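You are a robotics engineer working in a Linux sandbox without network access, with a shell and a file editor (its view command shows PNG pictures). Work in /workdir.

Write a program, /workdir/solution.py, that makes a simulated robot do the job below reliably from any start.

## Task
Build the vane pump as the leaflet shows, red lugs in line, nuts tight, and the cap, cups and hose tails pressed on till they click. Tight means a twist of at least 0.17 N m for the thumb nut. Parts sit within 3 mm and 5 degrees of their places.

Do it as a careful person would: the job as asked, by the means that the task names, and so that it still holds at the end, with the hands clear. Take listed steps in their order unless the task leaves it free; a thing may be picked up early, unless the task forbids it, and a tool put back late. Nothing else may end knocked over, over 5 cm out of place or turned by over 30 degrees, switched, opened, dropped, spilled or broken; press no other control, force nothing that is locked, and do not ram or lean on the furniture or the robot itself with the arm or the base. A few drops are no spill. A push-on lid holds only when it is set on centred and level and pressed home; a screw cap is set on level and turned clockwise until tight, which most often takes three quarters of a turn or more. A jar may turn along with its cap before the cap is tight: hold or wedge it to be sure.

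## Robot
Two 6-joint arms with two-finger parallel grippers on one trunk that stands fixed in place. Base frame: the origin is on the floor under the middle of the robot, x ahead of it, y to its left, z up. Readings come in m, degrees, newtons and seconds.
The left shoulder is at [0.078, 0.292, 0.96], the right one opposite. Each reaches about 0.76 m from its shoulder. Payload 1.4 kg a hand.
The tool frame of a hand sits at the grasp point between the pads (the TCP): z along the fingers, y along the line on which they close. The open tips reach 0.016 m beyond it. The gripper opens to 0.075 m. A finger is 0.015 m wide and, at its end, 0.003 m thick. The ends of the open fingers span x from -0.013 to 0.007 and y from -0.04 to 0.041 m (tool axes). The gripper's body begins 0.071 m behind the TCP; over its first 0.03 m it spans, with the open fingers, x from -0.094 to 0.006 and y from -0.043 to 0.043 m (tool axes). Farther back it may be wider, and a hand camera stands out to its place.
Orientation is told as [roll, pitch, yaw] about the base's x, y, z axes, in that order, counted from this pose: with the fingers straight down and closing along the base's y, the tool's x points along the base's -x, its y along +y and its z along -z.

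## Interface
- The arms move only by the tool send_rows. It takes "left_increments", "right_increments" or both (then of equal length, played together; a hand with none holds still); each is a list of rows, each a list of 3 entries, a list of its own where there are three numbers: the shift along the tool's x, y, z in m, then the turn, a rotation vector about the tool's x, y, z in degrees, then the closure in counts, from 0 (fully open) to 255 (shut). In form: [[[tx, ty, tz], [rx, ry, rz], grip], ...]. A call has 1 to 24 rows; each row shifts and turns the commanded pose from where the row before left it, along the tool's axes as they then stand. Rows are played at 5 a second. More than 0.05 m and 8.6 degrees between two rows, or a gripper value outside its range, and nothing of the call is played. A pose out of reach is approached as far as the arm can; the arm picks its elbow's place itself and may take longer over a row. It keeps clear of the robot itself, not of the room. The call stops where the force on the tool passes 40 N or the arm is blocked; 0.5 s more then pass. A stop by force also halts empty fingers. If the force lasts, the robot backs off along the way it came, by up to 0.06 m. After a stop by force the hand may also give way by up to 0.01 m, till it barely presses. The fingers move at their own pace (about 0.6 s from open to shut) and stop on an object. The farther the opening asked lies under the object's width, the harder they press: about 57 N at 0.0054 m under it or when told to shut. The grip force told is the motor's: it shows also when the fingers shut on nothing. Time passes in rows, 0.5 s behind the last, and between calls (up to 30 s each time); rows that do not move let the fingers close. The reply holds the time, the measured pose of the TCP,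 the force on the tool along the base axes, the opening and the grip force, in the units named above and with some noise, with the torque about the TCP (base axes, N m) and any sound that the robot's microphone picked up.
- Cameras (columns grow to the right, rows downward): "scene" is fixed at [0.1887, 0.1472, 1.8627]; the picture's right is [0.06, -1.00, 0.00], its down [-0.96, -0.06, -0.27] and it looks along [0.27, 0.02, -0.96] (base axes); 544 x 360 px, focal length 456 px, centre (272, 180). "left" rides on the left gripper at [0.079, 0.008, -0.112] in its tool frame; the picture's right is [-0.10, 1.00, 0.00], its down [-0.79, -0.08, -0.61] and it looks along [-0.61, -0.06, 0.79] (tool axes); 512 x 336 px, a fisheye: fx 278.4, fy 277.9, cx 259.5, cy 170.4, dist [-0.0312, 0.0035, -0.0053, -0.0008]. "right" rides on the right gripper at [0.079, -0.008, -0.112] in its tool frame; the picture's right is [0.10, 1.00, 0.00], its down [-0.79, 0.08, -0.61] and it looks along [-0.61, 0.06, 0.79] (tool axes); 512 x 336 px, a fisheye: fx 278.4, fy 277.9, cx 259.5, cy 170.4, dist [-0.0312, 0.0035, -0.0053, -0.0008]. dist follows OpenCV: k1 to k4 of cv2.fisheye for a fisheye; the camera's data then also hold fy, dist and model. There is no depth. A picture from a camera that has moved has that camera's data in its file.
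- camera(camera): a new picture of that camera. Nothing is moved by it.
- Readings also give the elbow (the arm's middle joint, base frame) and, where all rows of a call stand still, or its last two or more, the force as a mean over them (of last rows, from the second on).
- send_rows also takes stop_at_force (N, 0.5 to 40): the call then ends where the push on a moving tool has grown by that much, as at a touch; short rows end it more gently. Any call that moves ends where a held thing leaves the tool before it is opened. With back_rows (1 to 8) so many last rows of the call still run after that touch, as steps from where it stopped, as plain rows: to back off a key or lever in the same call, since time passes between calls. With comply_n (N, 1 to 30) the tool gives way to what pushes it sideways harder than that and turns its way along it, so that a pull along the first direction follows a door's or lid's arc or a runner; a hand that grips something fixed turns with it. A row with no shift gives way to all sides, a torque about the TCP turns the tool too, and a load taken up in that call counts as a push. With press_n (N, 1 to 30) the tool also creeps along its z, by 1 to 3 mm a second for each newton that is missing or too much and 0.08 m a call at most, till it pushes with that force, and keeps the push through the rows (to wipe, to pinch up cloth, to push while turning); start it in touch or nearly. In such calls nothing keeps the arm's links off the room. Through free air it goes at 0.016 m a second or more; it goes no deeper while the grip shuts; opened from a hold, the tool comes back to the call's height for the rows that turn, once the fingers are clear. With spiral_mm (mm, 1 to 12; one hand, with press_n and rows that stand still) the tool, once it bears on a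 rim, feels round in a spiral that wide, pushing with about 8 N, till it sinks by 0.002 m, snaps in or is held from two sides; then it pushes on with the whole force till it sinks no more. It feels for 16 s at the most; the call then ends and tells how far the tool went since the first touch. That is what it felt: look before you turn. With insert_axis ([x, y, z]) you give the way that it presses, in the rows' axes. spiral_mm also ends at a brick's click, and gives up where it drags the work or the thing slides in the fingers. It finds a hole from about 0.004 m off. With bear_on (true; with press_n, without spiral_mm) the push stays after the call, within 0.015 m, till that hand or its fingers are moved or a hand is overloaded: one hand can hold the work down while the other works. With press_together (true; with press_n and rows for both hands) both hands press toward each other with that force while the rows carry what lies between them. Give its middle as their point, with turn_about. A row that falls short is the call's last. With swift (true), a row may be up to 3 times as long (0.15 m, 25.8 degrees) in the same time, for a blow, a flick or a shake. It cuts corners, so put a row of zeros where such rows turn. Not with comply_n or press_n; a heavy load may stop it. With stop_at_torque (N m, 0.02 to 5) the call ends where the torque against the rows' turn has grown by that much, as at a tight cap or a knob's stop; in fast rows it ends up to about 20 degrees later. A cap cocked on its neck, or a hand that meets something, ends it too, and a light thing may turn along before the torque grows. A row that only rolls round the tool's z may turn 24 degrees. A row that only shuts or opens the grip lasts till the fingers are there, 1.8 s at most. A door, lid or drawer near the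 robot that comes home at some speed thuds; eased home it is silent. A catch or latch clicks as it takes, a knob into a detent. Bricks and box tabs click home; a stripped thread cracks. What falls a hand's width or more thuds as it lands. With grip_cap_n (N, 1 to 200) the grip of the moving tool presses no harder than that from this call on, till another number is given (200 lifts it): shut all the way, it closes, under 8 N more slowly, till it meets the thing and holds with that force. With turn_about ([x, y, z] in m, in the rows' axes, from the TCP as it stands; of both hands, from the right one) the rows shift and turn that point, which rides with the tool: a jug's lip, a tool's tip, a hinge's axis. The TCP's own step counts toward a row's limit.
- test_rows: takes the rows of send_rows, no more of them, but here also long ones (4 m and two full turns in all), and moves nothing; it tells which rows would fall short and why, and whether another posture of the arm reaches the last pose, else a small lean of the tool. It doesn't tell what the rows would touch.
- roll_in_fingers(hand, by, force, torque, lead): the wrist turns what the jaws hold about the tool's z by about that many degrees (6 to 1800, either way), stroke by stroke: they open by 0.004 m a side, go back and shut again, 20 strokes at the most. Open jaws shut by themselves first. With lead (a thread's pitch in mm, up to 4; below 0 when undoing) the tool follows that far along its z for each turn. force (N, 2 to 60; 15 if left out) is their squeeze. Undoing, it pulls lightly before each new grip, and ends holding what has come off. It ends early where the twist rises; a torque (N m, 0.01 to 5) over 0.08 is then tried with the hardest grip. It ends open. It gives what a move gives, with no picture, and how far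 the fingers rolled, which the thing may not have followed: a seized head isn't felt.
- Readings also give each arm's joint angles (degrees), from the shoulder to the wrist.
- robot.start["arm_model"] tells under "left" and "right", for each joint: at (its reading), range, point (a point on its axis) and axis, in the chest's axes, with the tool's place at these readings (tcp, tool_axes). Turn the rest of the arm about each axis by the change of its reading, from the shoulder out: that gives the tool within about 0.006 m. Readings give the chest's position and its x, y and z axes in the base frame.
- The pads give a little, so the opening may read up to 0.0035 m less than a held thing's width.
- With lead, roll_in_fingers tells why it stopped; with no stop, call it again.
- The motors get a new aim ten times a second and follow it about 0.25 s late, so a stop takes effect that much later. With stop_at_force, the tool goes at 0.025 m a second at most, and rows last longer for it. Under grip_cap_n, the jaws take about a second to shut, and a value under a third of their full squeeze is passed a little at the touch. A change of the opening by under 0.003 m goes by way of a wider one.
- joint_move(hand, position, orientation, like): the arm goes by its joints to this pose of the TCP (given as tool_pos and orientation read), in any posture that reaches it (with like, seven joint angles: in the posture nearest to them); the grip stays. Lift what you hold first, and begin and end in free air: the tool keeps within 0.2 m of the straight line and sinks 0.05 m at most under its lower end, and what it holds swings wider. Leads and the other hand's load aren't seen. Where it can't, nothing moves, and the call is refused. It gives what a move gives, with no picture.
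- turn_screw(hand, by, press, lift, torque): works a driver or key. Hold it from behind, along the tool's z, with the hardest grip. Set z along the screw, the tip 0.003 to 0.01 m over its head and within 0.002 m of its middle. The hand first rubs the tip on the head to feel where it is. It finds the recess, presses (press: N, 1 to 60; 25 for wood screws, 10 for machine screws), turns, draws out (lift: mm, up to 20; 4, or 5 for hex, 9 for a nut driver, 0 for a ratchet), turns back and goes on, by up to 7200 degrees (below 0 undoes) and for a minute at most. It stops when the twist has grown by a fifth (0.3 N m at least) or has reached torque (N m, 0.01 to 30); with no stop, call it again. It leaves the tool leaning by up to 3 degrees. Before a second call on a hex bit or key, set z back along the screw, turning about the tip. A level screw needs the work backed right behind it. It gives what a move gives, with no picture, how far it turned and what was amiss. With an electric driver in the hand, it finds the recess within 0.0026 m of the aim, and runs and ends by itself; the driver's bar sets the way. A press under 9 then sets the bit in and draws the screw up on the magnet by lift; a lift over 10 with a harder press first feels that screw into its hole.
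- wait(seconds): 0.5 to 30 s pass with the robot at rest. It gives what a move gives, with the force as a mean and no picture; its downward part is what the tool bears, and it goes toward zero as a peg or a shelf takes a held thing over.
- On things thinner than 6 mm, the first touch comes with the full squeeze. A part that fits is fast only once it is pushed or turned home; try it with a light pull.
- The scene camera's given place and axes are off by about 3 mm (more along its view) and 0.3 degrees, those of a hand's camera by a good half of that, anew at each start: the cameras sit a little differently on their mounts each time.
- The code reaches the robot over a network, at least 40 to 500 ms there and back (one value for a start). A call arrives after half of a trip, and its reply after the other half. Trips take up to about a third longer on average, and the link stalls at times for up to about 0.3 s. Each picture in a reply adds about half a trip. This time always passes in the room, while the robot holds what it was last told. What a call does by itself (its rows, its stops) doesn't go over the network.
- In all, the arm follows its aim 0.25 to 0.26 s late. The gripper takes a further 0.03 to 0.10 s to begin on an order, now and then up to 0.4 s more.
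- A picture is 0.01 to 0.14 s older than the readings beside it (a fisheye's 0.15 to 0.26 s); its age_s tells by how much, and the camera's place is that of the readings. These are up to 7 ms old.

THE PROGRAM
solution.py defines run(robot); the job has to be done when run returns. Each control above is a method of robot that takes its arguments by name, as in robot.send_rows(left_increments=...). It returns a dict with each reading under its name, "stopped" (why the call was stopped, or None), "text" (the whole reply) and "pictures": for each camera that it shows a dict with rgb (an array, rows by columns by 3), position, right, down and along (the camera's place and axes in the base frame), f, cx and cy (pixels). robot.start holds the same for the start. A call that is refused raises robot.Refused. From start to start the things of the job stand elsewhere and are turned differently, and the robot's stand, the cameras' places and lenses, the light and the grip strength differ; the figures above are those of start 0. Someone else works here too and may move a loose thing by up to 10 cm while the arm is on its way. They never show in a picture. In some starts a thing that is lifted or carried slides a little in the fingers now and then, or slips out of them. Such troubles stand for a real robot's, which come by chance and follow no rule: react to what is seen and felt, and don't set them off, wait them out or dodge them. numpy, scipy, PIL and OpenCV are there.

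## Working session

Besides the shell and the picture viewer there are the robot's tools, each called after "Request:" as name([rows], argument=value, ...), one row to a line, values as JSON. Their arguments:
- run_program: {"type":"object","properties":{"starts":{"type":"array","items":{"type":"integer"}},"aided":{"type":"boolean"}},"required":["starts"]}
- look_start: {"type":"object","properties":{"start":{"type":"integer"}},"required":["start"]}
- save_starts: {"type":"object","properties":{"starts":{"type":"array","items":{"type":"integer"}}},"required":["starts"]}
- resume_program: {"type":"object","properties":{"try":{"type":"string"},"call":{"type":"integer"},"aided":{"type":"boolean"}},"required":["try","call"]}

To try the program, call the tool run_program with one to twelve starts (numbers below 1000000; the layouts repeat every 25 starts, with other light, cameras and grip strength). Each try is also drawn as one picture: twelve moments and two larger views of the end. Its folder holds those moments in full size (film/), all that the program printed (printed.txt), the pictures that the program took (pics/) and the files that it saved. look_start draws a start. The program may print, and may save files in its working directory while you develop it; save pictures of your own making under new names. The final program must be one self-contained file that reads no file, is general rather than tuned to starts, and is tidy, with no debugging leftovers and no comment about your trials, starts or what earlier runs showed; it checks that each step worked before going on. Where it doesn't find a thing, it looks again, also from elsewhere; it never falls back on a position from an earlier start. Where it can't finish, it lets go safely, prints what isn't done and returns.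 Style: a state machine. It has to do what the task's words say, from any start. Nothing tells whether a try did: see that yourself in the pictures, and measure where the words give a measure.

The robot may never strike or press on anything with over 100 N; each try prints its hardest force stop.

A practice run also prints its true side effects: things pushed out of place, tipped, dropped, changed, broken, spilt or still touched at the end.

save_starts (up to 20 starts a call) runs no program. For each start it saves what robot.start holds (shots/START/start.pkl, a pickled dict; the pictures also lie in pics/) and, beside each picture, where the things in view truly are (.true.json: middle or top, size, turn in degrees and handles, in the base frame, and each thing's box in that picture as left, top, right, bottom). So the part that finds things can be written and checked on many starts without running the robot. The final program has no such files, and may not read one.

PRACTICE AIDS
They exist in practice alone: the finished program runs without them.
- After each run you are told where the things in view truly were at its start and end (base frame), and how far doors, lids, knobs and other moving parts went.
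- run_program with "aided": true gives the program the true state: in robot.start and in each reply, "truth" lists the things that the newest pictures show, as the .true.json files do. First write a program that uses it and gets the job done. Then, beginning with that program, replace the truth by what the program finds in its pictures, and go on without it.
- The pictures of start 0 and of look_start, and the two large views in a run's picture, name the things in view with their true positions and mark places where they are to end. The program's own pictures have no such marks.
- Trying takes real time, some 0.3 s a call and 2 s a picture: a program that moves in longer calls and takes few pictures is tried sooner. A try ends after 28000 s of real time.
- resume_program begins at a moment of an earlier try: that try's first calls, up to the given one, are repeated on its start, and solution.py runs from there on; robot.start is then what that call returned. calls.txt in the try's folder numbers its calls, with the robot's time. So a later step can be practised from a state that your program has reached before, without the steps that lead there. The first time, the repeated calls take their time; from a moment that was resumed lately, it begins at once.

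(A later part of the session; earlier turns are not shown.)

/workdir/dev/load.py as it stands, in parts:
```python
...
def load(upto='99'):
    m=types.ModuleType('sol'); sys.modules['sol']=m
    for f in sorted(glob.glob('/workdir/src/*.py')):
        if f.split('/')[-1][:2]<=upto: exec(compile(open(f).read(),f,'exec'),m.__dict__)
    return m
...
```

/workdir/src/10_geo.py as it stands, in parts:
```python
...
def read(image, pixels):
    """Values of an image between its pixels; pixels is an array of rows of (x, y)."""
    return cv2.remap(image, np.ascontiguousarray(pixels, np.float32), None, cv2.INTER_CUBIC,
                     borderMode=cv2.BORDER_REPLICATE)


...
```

```bash
cd /workdir; cat dev/load.py dev/kin0.py dev/lib0.py dev/mont.py dev/zoom.py dev/ba.py dev/ba_base.py dev/ba_base2.py dev/calan.py
```

```text
import glob,sys,types
def load(upto='99'):
    m=types.ModuleType('sol'); sys.modules['sol']=m
    for f in sorted(glob.glob('/workdir/src/*.py')):
        if f.split('/')[-1][:2]<=upto: exec(compile(open(f).read(),f,'exec'),m.__dict__)
    return m
load()
import numpy as np
from scipy.spatial.transform import Rotation as Rot
R0=np.diag([-1.,1,-1])
SG={'left':1,'right':-1}
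L1,L2,BEND,L4=0.264,0.2523,13.75,0.0738
TOOL=np.array([0.044,0,0.1665])
def rot(ax,d): return Rot.from_euler(ax,d,degrees=True).as_matrix()
def fk(h,q):
    s=SG[h]; q1,q2,q3,q4,q5,q6=q
    A=rot('z',-s*q1); r=np.radians
    p=np.array([0.02+L1*np.sin(r(q2))+L2*np.sin(r(q2+q3-BEND))+L4*np.sin(r(q2+q3+q4)),0,L1*np.cos(r(q2))+L2*np.cos(r(q2+q3-BEND))+L4*np.cos(r(q2+q3+q4))])
    R=A@rot('y',q2+q3+q4-180)@rot('x',s*(q5-90))@rot('z',s*q6)@R0
    return np.array([0.06,0.3*s,0.96])+A@p+R@TOOL,R
def ik(h,p,R):
    s=SG[h]; w=np.array(p)-R@TOOL-[0.06,0.3*s,0.96]
    phi=np.degrees(np.arctan2(w[1],w[0]))
    a,b,c=Rot.from_matrix(rot('z',-phi)@R@R0).as_euler('YXZ',degrees=True)
    psi=a+180
    r=np.hypot(w[0],w[1])-0.02-L4*np.sin(np.radians(psi)); z=w[2]-L4*np.cos(np.radians(psi))
    d=np.hypot(r,z); c3=(d*d-L1*L1-L2*L2)/(2*L1*L2)
    if abs(c3)>1: return None
    e=np.arccos(c3); q2=np.degrees(np.arctan2(r,z)-np.arctan2(L2*np.sin(e),L1+L2*np.cos(e))); q3=np.degrees(e)+BEND
    return np.array([-s*phi,q2,q3,psi-q2-q3,90+s*b,s*c])
LO=np.array([-148,-88,28,-88,2,-118]); HI=np.array([173,118,175,88,178,118])
def ok(h,p,R,m=2):
    q=ik(h,p,R); return q is not None and (q>LO+m).all() and (q<HI-m).all()
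if __name__=='__main__':
    import pickle
    S=pickle.load(open('/workdir/runs/005_start0/shots.pkl','rb'))
    for p in S[1::2]:
        h=p['cam']; st=p['state']; q=np.array(st[h+'_joint angles'])[[0,1,3,4,5,6]]
        P,R=fk(h,q); Rm=rot('xyz',st[h+'_orientation'])@R0
        C=np.stack([p['right'],p['down'],p['along']],1)
        print(h,q,((P-st[h+'_tool_pos'])*1e3).round(1),np.degrees(Rot.from_matrix(R@Rm.T).as_rotvec()).round(2),(ik(h,st[h+'_tool_pos'],Rm)-q).round(1),(Rm.T@(p['position']-st[h+'_tool_pos'])).round(4),Rot.from_matrix(Rm.T@C).as_euler('xyz',degrees=True).round(2))
    for s in range(0,25,5):
        st=pickle.load(open(f'/workdir/shots/{s}/start.pkl','rb'))
        for h in ('left','right'):
            p=st['pictures'][h]; Rm=rot('xyz',st[h+'_orientation'])@R0;C=np.stack([p['right'],p['down'],p['along']],1)
            print(s,h,(Rm.T@(p['position']-st[h+'_tool_pos'])).round(4),Rot.from_matrix(Rm.T@C).as_euler('xyz',degrees=True).round(2))
    for s,pts in [(5,[(123,249),(197,152),(26,141),(137,67)])]:
        p=pickle.load(open(f'/workdir/shots/{s}/start.pkl','rb'))['pictures']['scene']
        for u,v in pts:
            d=p['along']+p['right']*(u-p['cx'])/p['f']+p['down']*(v-p['cy'])/p['f']
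            print([ (p['position']+d*(z-p['position'][2])/d[2]).round(3) for z in (0.74,0.92,0.96)])
import numpy as np, pickle
from scipy.spatial.transform import Rotation as Rot
R0=np.diag([-1.,1,-1])
def R_of(o): return Rot.from_euler('xyz',o,degrees=True).as_matrix()@R0
def o_of(R): return Rot.from_matrix(R@R0).as_euler('xyz',degrees=True).tolist()
CAM={'left':(np.array([0.079,0.008,-0.112]),np.array([-0.61,-0.06,0.79])),'right':(np.array([0.079,-0.008,-0.112]),np.array([-0.61,0.06,0.79]))}
class Rec:
    def __init__(s,robot): s.robot=robot; s.shots=[]; s.last=robot.start
    def jm(s,h,p,o):
        try:
            s.last=s.robot.joint_move(hand=h,position=[float(x) for x in p],orientation=[float(x) for x in o]); 
            if s.last['stopped']: print('stopped',s.last['stopped'])
            return True
        except s.robot.Refused as e:
            print('refused',h,np.round(p,3),np.round(o),str(e)[:150]); return False
    def grip(s,h,g):
        s.last=s.robot.send_rows(**{h+'_increments':[[[0,0,0],[0,0,0],g]]*2})
    def snap(s,c,tag=''):
        r=s.robot.camera(camera=c); p=dict(r['pictures'][c]); p['cam']=c; p['tag']=tag; p['truth']=r.get('truth'); p['state']={k:v for k,v in s.last.items() if k not in('pictures','text','truth')}
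        s.shots.append(p); return p
    def look(s,h,target,d,o,tag=''):
        R=R_of(o); c,a=CAM[h]; p=np.array(target)-R@(c+a*d)
        if s.jm(h,p,o): return s.snap(h,tag)
    def save(s): pickle.dump(s.shots,open('shots.pkl','wb'))
from kin0 import ik,ok,fk
def look_pose(h,target,d,o,lift=0.0):
    R=R_of(o); c,a=CAM[h]; up=np.array([0.79,0,0.61])
    return np.array(target)-R@(c+a*d+up*lift),R
def look2(s,h,target,d,o,tag='',lift=0.0,zmin=0.82):
    p,R=look_pose(h,target,d,o,lift)
    cam=p+R@CAM[h][0]
    if not ok(h,p,R) or p[2]<zmin or cam[2]<zmin+0.03: print('skip',tag,o,p.round(3)); return
    if s.jm(h,p,o):
        s.last=s.robot.wait(seconds=0.5)
        return s.snap(h,tag)
Rec.look2=look2
def azim(h,p): return np.degrees(np.arctan2(p[1]-(0.3 if h=='left' else -0.3),p[0]-0.06))
def orient(yaw,pitch): return [0,pitch,yaw]
def add_truth(T,p):
    for t in p['truth'] or []:
        if not any(o['name']==t['name'] and np.hypot(*(np.array(o['centre'])-t['centre'])[:2])<0.004 for o in T): T.append(t)
def survey(r,T):
    for h,s in (('left',1),('right',-1)):
        r.jm(h,[0.27,0.42*s,0.98],[0,0,0]); r.grip(h,255)
    add_truth(T,r.snap('scene','scene'))
    for h,s,ys in (('left',1,(0.40,0.14)),('right',-1,(-0.10,-0.33))):
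        for i,y in enumerate(ys):
            row=[(0.27,0.93,0),(0.40,0.93,0),(0.55,0.95,-18)]
            for x,z,pt in (row if i==0 else row[::-1]):
                if r.jm(h,[x,y,z],[0,pt,0]):
                    r.last=r.robot.wait(seconds=0.5); add_truth(T,r.snap(h,'survey'))
        r.jm(h,[0.27,0.42*s,0.98],[0,0,0])
import sys,pickle,numpy as np,cv2
def mont(ims,out,cols=3,scale=1,labels=None):
    ims=[cv2.resize(i,None,fx=scale,fy=scale,interpolation=cv2.INTER_CUBIC) if scale!=1 else i.copy() for i in ims]
    h=max(i.shape[0] for i in ims); w=max(i.shape[1] for i in ims)
    rows=(len(ims)+cols-1)//cols
    W=np.zeros((rows*h,cols*w,3),np.uint8)
    for k,i in enumerate(ims):
        if i.ndim==2: i=np.dstack([i]*3)
        i=np.ascontiguousarray(i)
        if labels: cv2.putText(i,str(labels[k]),(3,14),0,0.5,(255,255,0),1)
        W[(k//cols)*h:(k//cols)*h+i.shape[0],(k%cols)*w:(k%cols)*w+i.shape[1]]=i
    cv2.imwrite(out,W[...,::-1])
if __name__=='__main__':
    S=pickle.load(open(sys.argv[1]+'/shots.pkl','rb'))
    idx=eval(sys.argv[2]) if len(sys.argv)>2 else range(len(S))
    cols=int(sys.argv[3]) if len(sys.argv)>3 else 3
    sc=float(sys.argv[4]) if len(sys.argv)>4 else 1
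    print(len(S))
    mont([S[i]['rgb'] for i in idx],'/workdir/v/a.png',cols,sc,[f"{i} {S[i].get('tag','')}" for i in idx])
import sys,pickle,numpy as np,cv2
def zoom(rgb,x0,y0,w,h,k,step=20):
    im=cv2.resize(np.ascontiguousarray(rgb[y0:y0+h,x0:x0+w]),None,fx=k,fy=k,interpolation=cv2.INTER_CUBIC)
    for x in range((x0//step+1)*step,x0+w,step):
        cv2.putText(im,str(x),(int((x-x0+.5)*k)-10,10),0,0.35,(255,255,0),1)
        for y in range((y0//step+1)*step,y0+h,step): cv2.circle(im,(int((x-x0+.5)*k),int((y-y0+.5)*k)),1,(0,255,0),-1)
    for y in range((y0//step+1)*step,y0+h,step): cv2.putText(im,str(y),(0,int((y-y0+.5)*k)+4),0,0.35,(255,255,0),1)
    return im
"""bundle adjustment of shape parameters on edges"""
import sys; sys.path.insert(0,'/workdir/dev')
import load; from sol import *
from mont import mont
import pickle
def twist(T,d,c): return shifted(turned_about(T,from_rotvec(np.radians(d[:3])),c),d[3:]*MM)
def geom(pic,eye,sh):
    P,D,K,W=sh.samples(eye[:3,3]); L=carry(inverse(eye),P); return P,D,K,W,pic.pixels(L)
def match(pic,eye,sh,reach,sig):
    P,D,K,W,uv=geom(pic,eye,sh); I=inverse(eye)
    t=pic.pixels(carry(I,P+D*1e-4))-uv; n=unit(t)[:,::-1]*[1,-1]
    dark=np.sign(((pic.pixels(carry(I,P+K*1e-4))-uv)*n).sum(1))
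    vis=~sh.hides(P,eye[:3,3])&pic.shows(uv)&~sh.hides(P,eye[:3,3],0.8*MM,8*MM)
    off,st=edge_offsets(pic,uv,n,dark,reach)
    sc=np.minimum(st,0.15)*np.exp(-.5*(off/sig)**2); k=sc.argmax(1); i=np.arange(len(k))
    o=off[i,k]; s=st[i,k]
    w=W*vis*np.clip((s-0.015)/0.06,0,1)/(1+(o/(sig*0.6))**2)
    return uv+o[:,None]*n,n,w,vis,o
def ba(pics,eyes,make,par,free,sched=((5,3),(4,2),(3,1.5),(2,1),(2,0.8),(2,0.7),(2,0.7)),prior=(5,20)):
    par=dict(par); eyes=list(eyes); nf=len(free)
    for it,(reach,sig) in enumerate(sched):
        H=np.zeros((nf+6*len(pics),)*2); g=np.zeros(len(H)); sh=make(par); rms=[]
        shs=[make({**par,k:par[k]+1e-3}) for k in free]
        for j,(pic,eye) in enumerate(zip(pics,eyes)):
            tgt,n,w,vis,o=match(pic,eye,sh,reach,sig); uv=geom(pic,eye,sh)[4]
            J=[]
            for s2 in shs:
                u2=geom(pic,eye,s2)[4]
                J.append(((u2-uv)*n).sum(1)/1e-3 if len(u2)==len(uv) and it>0 else 0*o)
            for k in range(6):
                d=np.zeros(6); d[k]=1e-3
                J.append(((geom(pic,twist(eye,d,eye[:3,3]),sh)[4]-uv)*n).sum(1)/1e-3)
            J=np.array(J).T; idx=np.r_[0:nf,nf+6*j:nf+6*j+6]
            H[np.ix_(idx,idx)]+=J.T@(J*w[:,None])/0.25; g[idx]+=J.T@(w*o)/0.25
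            rms.append(np.sqrt((w*o*o).sum()/w.sum()))
        H+=np.diag(np.r_[np.full(nf,1/9.),np.tile([1/prior[0]**2]*3+[1/prior[1]**2]*3,len(pics))])
        d=np.linalg.solve(H,g)
        for i,k in enumerate(free): par[k]+=d[i]
        eyes=[twist(e,d[nf+6*j:][:6],e[:3,3]) for j,e in enumerate(eyes)]
    sd=np.sqrt(np.diag(np.linalg.inv(H)))
    print(' '.join('%s=%.2f(%.2f)'%(k,par[k],sd[i]) for i,k in enumerate(free))); print('rms',np.round(rms,2))
    return par,eyes
def draw(pic,eye,sh,k=3,box=None,size=None):
    P,D,K,W,uv=geom(pic,eye,sh); vis=~sh.hides(P,eye[:3,3])&pic.shows(uv)
    im=cv2.resize(pic.rgb,None,fx=k,fy=k,interpolation=cv2.INTER_CUBIC)
    for u in uv[vis]: cv2.circle(im,(int((u[0]+.5)*k*16),int((u[1]+.5)*k*16)),12,(0,255,0),-1,cv2.LINE_AA,4)
    if size:
        c=uv.mean(0); x=int(np.clip(c[0]-size[0]/2,0,512-size[0])); y=int(np.clip(c[1]-size[1]/2,0,336-size[1])); im=im[y*k:(y+size[1])*k,x*k:(x+size[0])*k]
    return im
def openmask(pic,h):
    pl=np.array([(188,116),(198,122),(186,252),(260,244),(263,278),(318,282),(319,132),(335,129),(432,240),(400,336),(100,336),(76,240),(150,168)])
    if h=='left': pl=pl*[-1,1]+[521,0]
    m=np.zeros(pic.size,np.uint8); cv2.fillPoly(m,[pl.astype(np.int32)],1); pic.free&=m==0
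def coarse(pic,eye,sh,R=20):
    P,D,K,W,uv=geom(pic,eye,sh); I=inverse(eye)
    n=unit(pic.pixels(carry(I,P+D*1e-4))-uv)[:,::-1]*[1,-1]; vis=~sh.hides(P,eye[:3,3])
    gx=cv2.Sobel(pic.tones,-1,1,0)/4; gy=cv2.Sobel(pic.tones,-1,0,1)/4
    best=(-1,)
    for dx in range(-R,R+1):
        for dy in range(-R,R+1):
            u=uv[vis]+[dx,dy]; ok=pic.shows(u); u=np.round(u[ok]).astype(int); m=n[vis][ok]
            s=np.minimum(np.linalg.norm(gx[u[:,1],u[:,0]]*m[:,:1]+gy[u[:,1],u[:,0]]*m[:,1:],axis=1),0.2).sum()
            if s>best[0]: best=(s,dx,dy)
    c=uv[vis].mean(0); pic.eye=eye
    return turned_about(eye,swing(pic.rays(c+best[1:]),pic.rays(c)),eye[:3,3])
from ba import *
def make(g):
    s=Shape(2.5)
    x0,x1,y1,c=g['x0'],g['x1'],g['y1'],8
    s.prism([(x0+3,-y1+3),(x1-3,-y1+3),(x1-3,y1-3),(x0+3,y1-3)],0,g['zp'],0,0,0)
    for z in (g['zp'],0):
      for a,b in (((x0,-100),(x0,100)),((x1,-100),(x1,100)),((-55,y1),(45,y1)),((-55,-y1),(45,-y1))): s.line((*a,z),(*b,z))
    s.prisms[-1]=(np.array(rectangle(x0,x1,-y1,y1))*MM,0,g['zp']*MM)
    s.cylinder(0,0,50,g['zp'],g['zh'],side=0)
    for sg in (1,-1):
        s.circle(g['px'],sg*g['py'],g['pr'],g['zp'],dark=1)
        s.circle(g['R']/2,sg*g['R']*.866025,g['dr'],g['zh'],dark=1)
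        s.cylinder(g['fx'],sg*g['py'],g['fr0'],g['zp'],g['fz0'],side=0)
        s.cylinder(g['fx'],sg*g['py'],g['fr1'],g['fz0'],g['fz1'],side=0)
        s.cylinder(g['fx'],sg*g['py'],g['fr2'],g['fz1'],g['fz2'],foot=0)
        s.outline(rectangle(g['lx0'],g['lx1'],sg*g['py']-g['lw'],sg*g['py']+g['lw']),g['zp'])
    for a in (0,120,240): s.cylinder(*(flat(a)[:2]*g['Rs']),g['sr'],g['zh'],g['zs'],foot=0)
    e=g['ecc']; q=g['sq']
    s.prism(rectangle(e-q,e+q,-q,q),g['zh'],g['zq'])
    s.cylinder(e,0,g['shr'],g['zq'],g['zsh'],foot=0)
    s.prism(rectangle(g['lug'],-49.5,-g['lugw'],g['lugw']),g['zp'],g['lugz'])
    return s
par=dict(x0=-65,x1=55,y1=110,zp=20.3,zh=53.2,px=-37.6,py=87,pr=4.7,R=41,Rs=41,dr=4.2,fx=14.2,fr0=18.2,fz0=25,fr1=13.1,fz1=31.6,fr2=3.7,fz2=55.2,lx0=-62.2,lx1=-50.7,lw=12.2,sr=2.8,zs=100.3,ecc=-3.5,sq=5.1,zq=82,shr=4.8,zsh=107.7,lug=-55.2,lugw=5.2,lugz=53)
if __name__=='__main__':
    S=pickle.load(open('/workdir/runs/006_start5/shots.pkl','rb'))[1:]
    B=pose([0.4514,-0.0544,TABLE],turn('z',-0.5)); pics=[Picture(s) for s in S]
    for p in pics: openmask(p,'right')
    read_eyes=[inverse(B)@p.eye for p in pics]
    eyes=[coarse(p,turned_about(e,from_rotvec(np.radians([.6,-1,1.8])),e[:3,3]),make(par),14) for p,e in zip(pics,read_eyes)]
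    par,eyes=ba(pics,eyes,make,par,[],((6,4),(5,3),(4,2)))
    par,eyes=ba(pics,eyes,make,par,list(par),((5,3),(5,3),(4,2),(4,2),(3,1.5),(2,1),(2,0.8),(2,0.7),(2,0.7)))
    for e,r in zip(eyes,read_eyes): print(np.degrees(to_rotvec(e[:3,:3]@r[:3,:3].T)).round(2),((e-r)[:3,3]/MM).round(1))
    mont([draw(pics[i],eyes[i],make(par),3,size=(270,215)) for i in (2,4,8,10)],'/workdir/v/a.png',2)
from ba import *
from ba_base import make,par
from lib0 import R_of
par.update(x0=-62.85,x1=55.9,y1=110.2,zp=16,zh=48.5,px=-35.9,py=84.5,pr=4.7,R=40,Rs=40,dr=4,fx=14,fr0=18,fz0=19.8,fr1=13.2,fz1=27,fr2=3.5,fz2=49.5,lx0=-60,lx1=-48.2,lw=12.5,sr=2.5,zs=94.3,ecc=-3.3,sq=5,zq=75,shr=4.6,zsh=101,lug=-53.2,lugw=5.8,lugz=47.5)
FING=[(16,3,-9),(0,6,-22),(-15,12,-37),(-40,25,-80),(-50,30,-94)]
def fingers(pic,T,w,m=5):
    for s in (1,-1):
        sec=[np.array([[x,s*y,z] for x in (7,x0) for y in (w/2/MM,w/2/MM+t)])*MM for z,t,x0 in FING]
        for a,b in zip(sec,sec[1:]): pic.hide(carry(T,np.r_[a,b]),m)
    for y0 in range(-60,60,20): pic.hide(carry(T,np.array([[x,y,z] for x in (9,-94) for y in (y0,y0+20) for z in (-47,-100)])*MM),m)
def pic_of(s):
    p=Picture(s); h=s['cam']
    if h!='scene':
        p.tool=pose(s['state'][h+'_tool_pos'],R_of(s['state'][h+'_orientation'])); fingers(p,p.tool,s['state'][h+'_gripper_width'])
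    return p
def locate(p,sh,B,reach=40):
    c=[]
    for a in (-4,-2,0,2,4):
        T=turned_about(B,turn('z',a),B[:3,3]); c+=best_shifts(p,sh,T,reach,blur=1.5)
    c.sort(key=lambda x:-x[0])
    f=[Fit(p,sh,B,spread([4]*3,[15]*3),p.eye[:3,3],T,reach=6) for sc,T in c[:3]]
    f=max(f,key=lambda f:f.support)
    return Fit(p,sh,B,spread([4]*3,[15]*3),p.eye[:3,3],f.pose,reach=4)
if __name__=='__main__':
    import time
    sh=make(par); out={}; allp=[];alle=[]
    for s,b in {8:(0.447,-0.012),9:(0.451,0.004),7:(0.505,-0.005)}.items():
        S=pickle.load(open(f'/workdir/runs/010_start{s}/shots.pkl','rb')); p=Picture(S[0]); B=pose([*b,TABLE])
        T=best_shifts(p,sh,B,8)[0][1]; f=Fit(p,sh,B,spread([.01,.01,2],[10,10,.01]),None,T); B=f.pose; print(s,B[:3,3],heading(B[:,0]),f.support)
        t=time.time(); L=[]
        for x in S[1:]:
            p=pic_of(x); f=locate(p,sh,B); e=inverse(f.pose)@p.eye; L.append((p,e,f.support,f.seen,x))
        print(time.time()-t,np.round([l[2] for l in L],2))
        out[s]=(B,L)
    good=[l for s in out for l in out[s][1] if l[2]>0.55 and l[3]>400]
    good.sort(key=lambda l:np.linalg.norm(l[1][:3,3])); good=good[:50]
    par,eyes=ba([l[0] for l in good],[l[1] for l in good],make,par,list(par),((3,1.5),(3,1.5),(2,1),(2,0.8),(2,0.7),(2,0.7)))
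    sh=make(par); D={}
    for s,(B,L) in out.items():
        D[s]=[]
        for p,e,sup,seen,x in L:
            f=Fit(p,sh,B,spread([4]*3,[15]*3),p.eye[:3,3],p.eye@inverse(e),reach=3)
            D[s].append(dict(h=x['cam'],read=p.eye,true=B@inverse(f.pose)@p.eye,info=f.information,sup=f.support,seen=f.seen,state=x['state'],tool=p.tool,cmd=x['cmd'],B=B))
    pickle.dump(D,open('cal.pkl','wb'))
    L=out[8][1]; ims=[]
    for l in L[:3]+L[30:33]:
        l[0].rgb=l[0].rgb.copy(); l[0].rgb[cv2.morphologyEx(l[0].free.astype(np.uint8),cv2.MORPH_GRADIENT,np.ones((2,2)))>0]=(255,0,255); ims.append(draw(l[0],l[1],sh,1))
    mont(ims,'/workdir/v/a.png',3)
import load; from sol import *
import pickle,kin0
from scipy.optimize import least_squares
np.set_printoptions(linewidth=200,suppress=True,precision=2)
D=pickle.load(open('cal.pkl','rb'))
def FK(h,q): p,R=kin0.fk(h,q); return pose(p,R)
def grav(h,q):
    # gravity moment arms
    r=np.radians; T=FK(h,q); s=kin0.SG[h]
    def com(q):
        T=FK(h,q); return carry(T,[-0.04,0,-0.10])[2]
    g=np.array([(com(q+d)-com(q))/1e-3*57.3 for d in np.eye(6)*1e-3])
    return g
for s in D:
  for h in ('left','right'):
    L=[d for d in D[s] if d['h']==h and d['sup']>0.62 and d['seen']>250]
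    for d in L:
        d['q']=kin0.ik(h,d['tool'][:3,3],d['tool'][:3,:3]) ; 
        if d['q'] is None or d['q'][2]<30: d['q']=np.array(d['state'][h+'_joint angles'])[[0,1,3,4,5,6]]
        d['mount']=inverse(FK(h,d['q']))@d['read']; d['g']=grav(h,d['q'])
    E=np.array([twist_between(d['tool'],d['true']@inverse(d['read'])@d['tool'],d['tool'][:3,3]) for d in L])
    print(s,h,len(L),'raw mean',E.mean(0),'sd',E.std(0))
    if 0: print(np.c_[[d['q'] for d in L],E][:10])
    def res(x,mode):
        out=[]
        for d in L:
            dq=x[:6].copy()
            if 'sag' in mode: dq+=x[12:18]*d['g']*10
            if 'sign' in mode: dq+=x[18:24]*np.tanh(d['g']/0.01)
            T=FK(h,d['q']+dq)@d['mount']
            T=T@twisted(np.eye(4),x[6:12]*('mount' in mode),np.zeros(3))
            T=twisted(T,x[24:30]*('base' in mode),d['B'][:3,3])
            tr=pose(d['B'][:3,3]+(d['true'][:3,3]-d['B'][:3,3])*(1+x[30]/100),d['true'][:3,:3]); e=twist_between(T,tr,d['tool'][:3,3]); out.append(e*[4,4,4,1,1,1])
        return np.r_[np.ravel(out),x[:6]/5,x[6:9]/3,x[9:12]/5,x[12:24]/3,x[24:27]/.3,x[27:30]/3,x[30]/10]
    for mode in (['base','mount'],['base','mount','sag']):
        r=least_squares(res,np.zeros(31),args=(mode,),max_nfev=6); e=r.fun[:6*len(L)].reshape(-1,6)/[4,4,4,1,1,1]
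        print('  ',len(mode),'sd',e.std(0),'scale %.2f'%r.x[30],'base',r.x[24:30],'dq',r.x[:6],'mount',r.x[6:12],*(['sag',r.x[13:18]] if 'sag' in mode else []),*(['sign',r.x[19:24]] if 'sign' in mode else []))
```

View /workdir/start0/pics/000_scene.png

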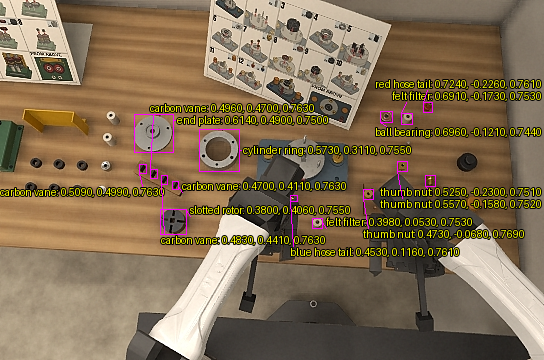

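```bash
cd /workdir; cat truths.py; cat solution.py; python3 - <<'E'
import pickle
for r in ('005_start0','006_start5','007_start5','009_start14'):
    S=pickle.load(open(f'/workdir/runs/{r}/shots.pkl','rb'))
    print(r,[(i,s['cam'][0],s['tag']) for i,s in enumerate(S)])
import json
print(open('/workdir/shots/0/pics/000_scene.true.json').read()[:1500] if 1 else '')
E
```

```text
import json,glob,collections
def truth(s):
    out=[]
    for c in ['scene','left','right']:
        for t in json.load(open(f'shots/{s}/pics/000_{c}.true.json'))['things']:
            if not any(o['name']==t['name'] and o['centre']==t['centre'] for o in out): out.append(t)
    return out
if __name__=='__main__':
    D=collections.defaultdict(list)
    for s in range(25):
        for t in truth(s): D[t['name']].append((s,t))
    import numpy as np
    for n,l in D.items():
        c=np.array([t['centre'] for s,t in l])
        print(n,len(l),l[0][1]['size'],'min',c.min(0),'max',c.max(0),'tilts',collections.Counter(t['tilt'] for s,t in l), 'foot',collections.Counter(t['foot_top_z'][0] for s,t in l), set(k for s,t in l for k in t))
    for n in ['cylinder ring','end plate','slotted rotor']:
        print(n,[(s,t['centre'][:2],t['yaw']) for s,t in D[n]])
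import sys,os; sys.path.insert(0,'/workdir/dev')
from lib0 import *
def run(robot):
    s=int(os.getcwd().split('start')[-1].split('_')[0]); B={8:(0.447,-0.012),9:(0.451,0.004),3:(0.447,-0.05),7:(0.505,-0.005)}[s%25]; B=np.array([*B,0.77])
    r=Rec(robot); rng=np.random.default_rng(s)
    for h,sg in (('left',1),('right',-1)):
        r.jm(h,[0.27,0.42*sg,0.98],[0,0,0]); r.grip(h,255)
    r.snap('scene','scene')
    for h,sg in (('left',1),('right',-1)):
        n=0
        while n<26:
            o=[rng.uniform(-15,15)*(n%3==0),rng.uniform(-35,15),azim(h,B)+rng.uniform(-110,110)]
            R=R_of(o); c,a=CAM[h]
            p=B-R@(c+(a+np.array([0.79,0,0.61])*rng.uniform(0.0,0.35)+np.array([0,1,0])*rng.uniform(-.6,.6))*rng.uniform(0.19,0.36))
            cam=p+R@c
            if not ok(h,p,R,3) or p[2]<0.875 or cam[2]<0.92 or cam[0]<0.2 or p[0]>0.55 or p[0]<0.25: continue
            if r.jm(h,p,o):
                r.last=robot.wait(seconds=0.6); q=r.snap(h,'cal'); q['cmd']=(p,o); n+=1
        r.jm(h,[0.27,0.42*sg,0.98],[0,0,0])
    r.save()
005_start0 [(0, 's', ''), (1, 'l', 'base'), (2, 'l', 'base'), (3, 'l', 'ring'), (4, 'l', 'ring'), (5, 'l', 'vanes'), (6, 'l', 'vanes'), (7, 'l', 'rotor'), (8, 'l', 'rotor'), (9, 'l', 'rotor'), (10, 'r', 'dowel'), (11, 'r', 'filter'), (12, 'r', 'filter'), (13, 'r', 'blue'), (14, 'r', 'nut'), (15, 'r', 'nut'), (16, 'r', 'nutlying'), (17, 'r', 'nutlying'), (18, 'r', 'nut'), (19, 'r', 'nut'), (20, 'r', 'bearing'), (21, 'r', 'cap'), (22, 'r', 'cap'), (23, 'r', 'cup'), (24, 'r', 'cup')]
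006_start5 [(0, 's', ''), (1, 'r', 'base'), (2, 'r', 'base'), (3, 'r', 'base'), (4, 'r', 'base'), (5, 'r', 'base'), (6, 'r', 'base'), (7, 'r', 'base'), (8, 'r', 'base'), (9, 'r', 'base'), (10, 'r', 'base'), (11, 'r', 'base')]
007_start5 [(0, 'l', 'leaflet 0.26'), (1, 'l', 'leaflet 0.23'), (2, 'l', 'leaflet 0.24'), (3, 'l', 'leaflet 0.26'), (4, 'l', 'leaflet 0.25'), (5, 'l', 'leaflet 0.25'), (6, 'l', 'leaflet 0.27'), (7, 'l', 'leaflet 0.27'), (8, 'l', 'leaflet 0.27'), (9, 'r', 'leaflet 0.26'), (10, 'r', 'leaflet 0.24'), (11, 'r', 'leaflet 0.25'), (12, 'r', 'leaflet 0.26'), (13, 'r', 'leaflet 0.22'), (14, 'r', 'leaflet 0.22')]
009_start14 [(0, 's', 'gripper'), (1, 's', 'gripper'), (2, 's', 'gripper'), (3, 's', 'scene'), (4, 'l', 'survey'), (5, 'l', 'survey'), (6, 'l', 'survey'), (7, 'l', 'survey'), (8, 'l', 'survey'), (9, 'l', 'survey'), (10, 'r', 'survey'), (11, 'r', 'survey'), (12, 'r', 'survey'), (13, 'r', 'survey'), (14, 'r', 'survey'), (15, 'l', 'carbon vane'), (16, 'l', 'carbon vane'), (17, 'l', 'carbon vane'), (18, 'l', 'carbon vane'), (19, 'l', 'ball bearing'), (20, 'l', 'ball bearing'), (21, 'l', 'ball bearing'), (22, 'l', 'cylinder ring'), (23, 'l', 'cylinder ring'), (24, 'l', 'cylinder ring'), (25, 'l', 'cylinder ring'), (26, 'l', 'blue hose tail'), (27, 'l', 'blue hose tail'), (28, 'l', 'blue hose tail'), (29, 'l', 'blue hose tail'), (30, 'l', 'end plate'), (31, 'l', 'end plate'), (32, 'r', 'thumb nut'), (33, 'r', 'thumb nut'), (34, 'r', 'thumb nut'), (35, 'r', 'red hose tail'), (36, 'r', 'red hose tail'), (37, 'r', 'red hose tail'), (38, 'r', 'red hose tail'), (39, 'r', 'dowel pin'), (40, 'r', 'dowel pin'), (41, 'r', 'dowel pin'), (42, 'r', 'dowel pin'), (43, 'r', 'felt filter')]
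{"time_s": 0.0, "things": [{"name": "slotted rotor", "centre": [0.38, 0.406, 0.755], "size": [0.057, 0.057, 0.03], "yaw": 87.0, "tilt": 0, "foot_top_z": [0.74, 0.77], "box": [160, 209, 186, 234]}, {"name": "cylinder ring", "centre": [0.573, 0.311, 0.755], "size": [0.1, 0.106, 0.03], "yaw": 90.0, "tilt": 0, "foot_top_z": [0.74, 0.77], "box": [199, 129, 239, 171]}, {"name": "end plate", "centre": [0.614, 0.49, 0.75], "size": [0.1, 0.106, 0.02], "yaw": 84.0, "tilt": 0, "foot_top_z": [0.74, 0.76], "box": [134, 114, 173, 152]}, {"name": "carbon vane", "centre": [0.509, 0.499, 0.763], "size": [0.017, 0.005, 0.029], "yaw": -24.0, "tilt": 0, "foot_top_z": [0.748, 0.777], "box": [139, 164, 146, 173]}, {"name": "carbon vane", "centre": [0.496, 0.47, 0.763], "size": [0.017, 0.005, 0.029], "yaw": -24.0, "tilt": 0, "foot_top_z": [0.748, 0.777], "box": [150, 169, 157, 178]}, {"name": "carbon vane", "centre": [0.483, 0.441, 0.763], "size": [0.017, 0.005, 0.029], "yaw": -24.0, "tilt": 0, "foot_top_z": [0.748, 0.777], "box": [161, 175, 167, 184]}, {"name": "carbon vane", "centre": [0.47, 0.411, 0.763], "size": [0.017, 0.005, 0.029], "yaw": -24.0, "tilt": 0, "foot_top_z": [0.748, 0.777], "box": [172, 181, 178, 189]}, {"name": "dowel pin", "centre": [0.328, -0.127, 0.754], "size": [0.008, 0.008, 0.028], "yaw": 2.0, "tilt": 0, "foot_top_z": [0.74, 0.768]}, {"name": "ball bearing", "centre": [0.696, -0.121, 0.744], "size": [0.03, 0.03, 0.009], "yaw": -163.0, "tilt": 0, "foot_top_z": [0.74, 0.749]
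```

```bash
cd /workdir; python3 dev/mont.py runs/007_start5 "[0,3,9,12]" 2 2; cp v/a.png v/b.png; python3 dev/mont.py runs/009_start14 "range(15,44,2)" 4 1
```

```text
15
44
```

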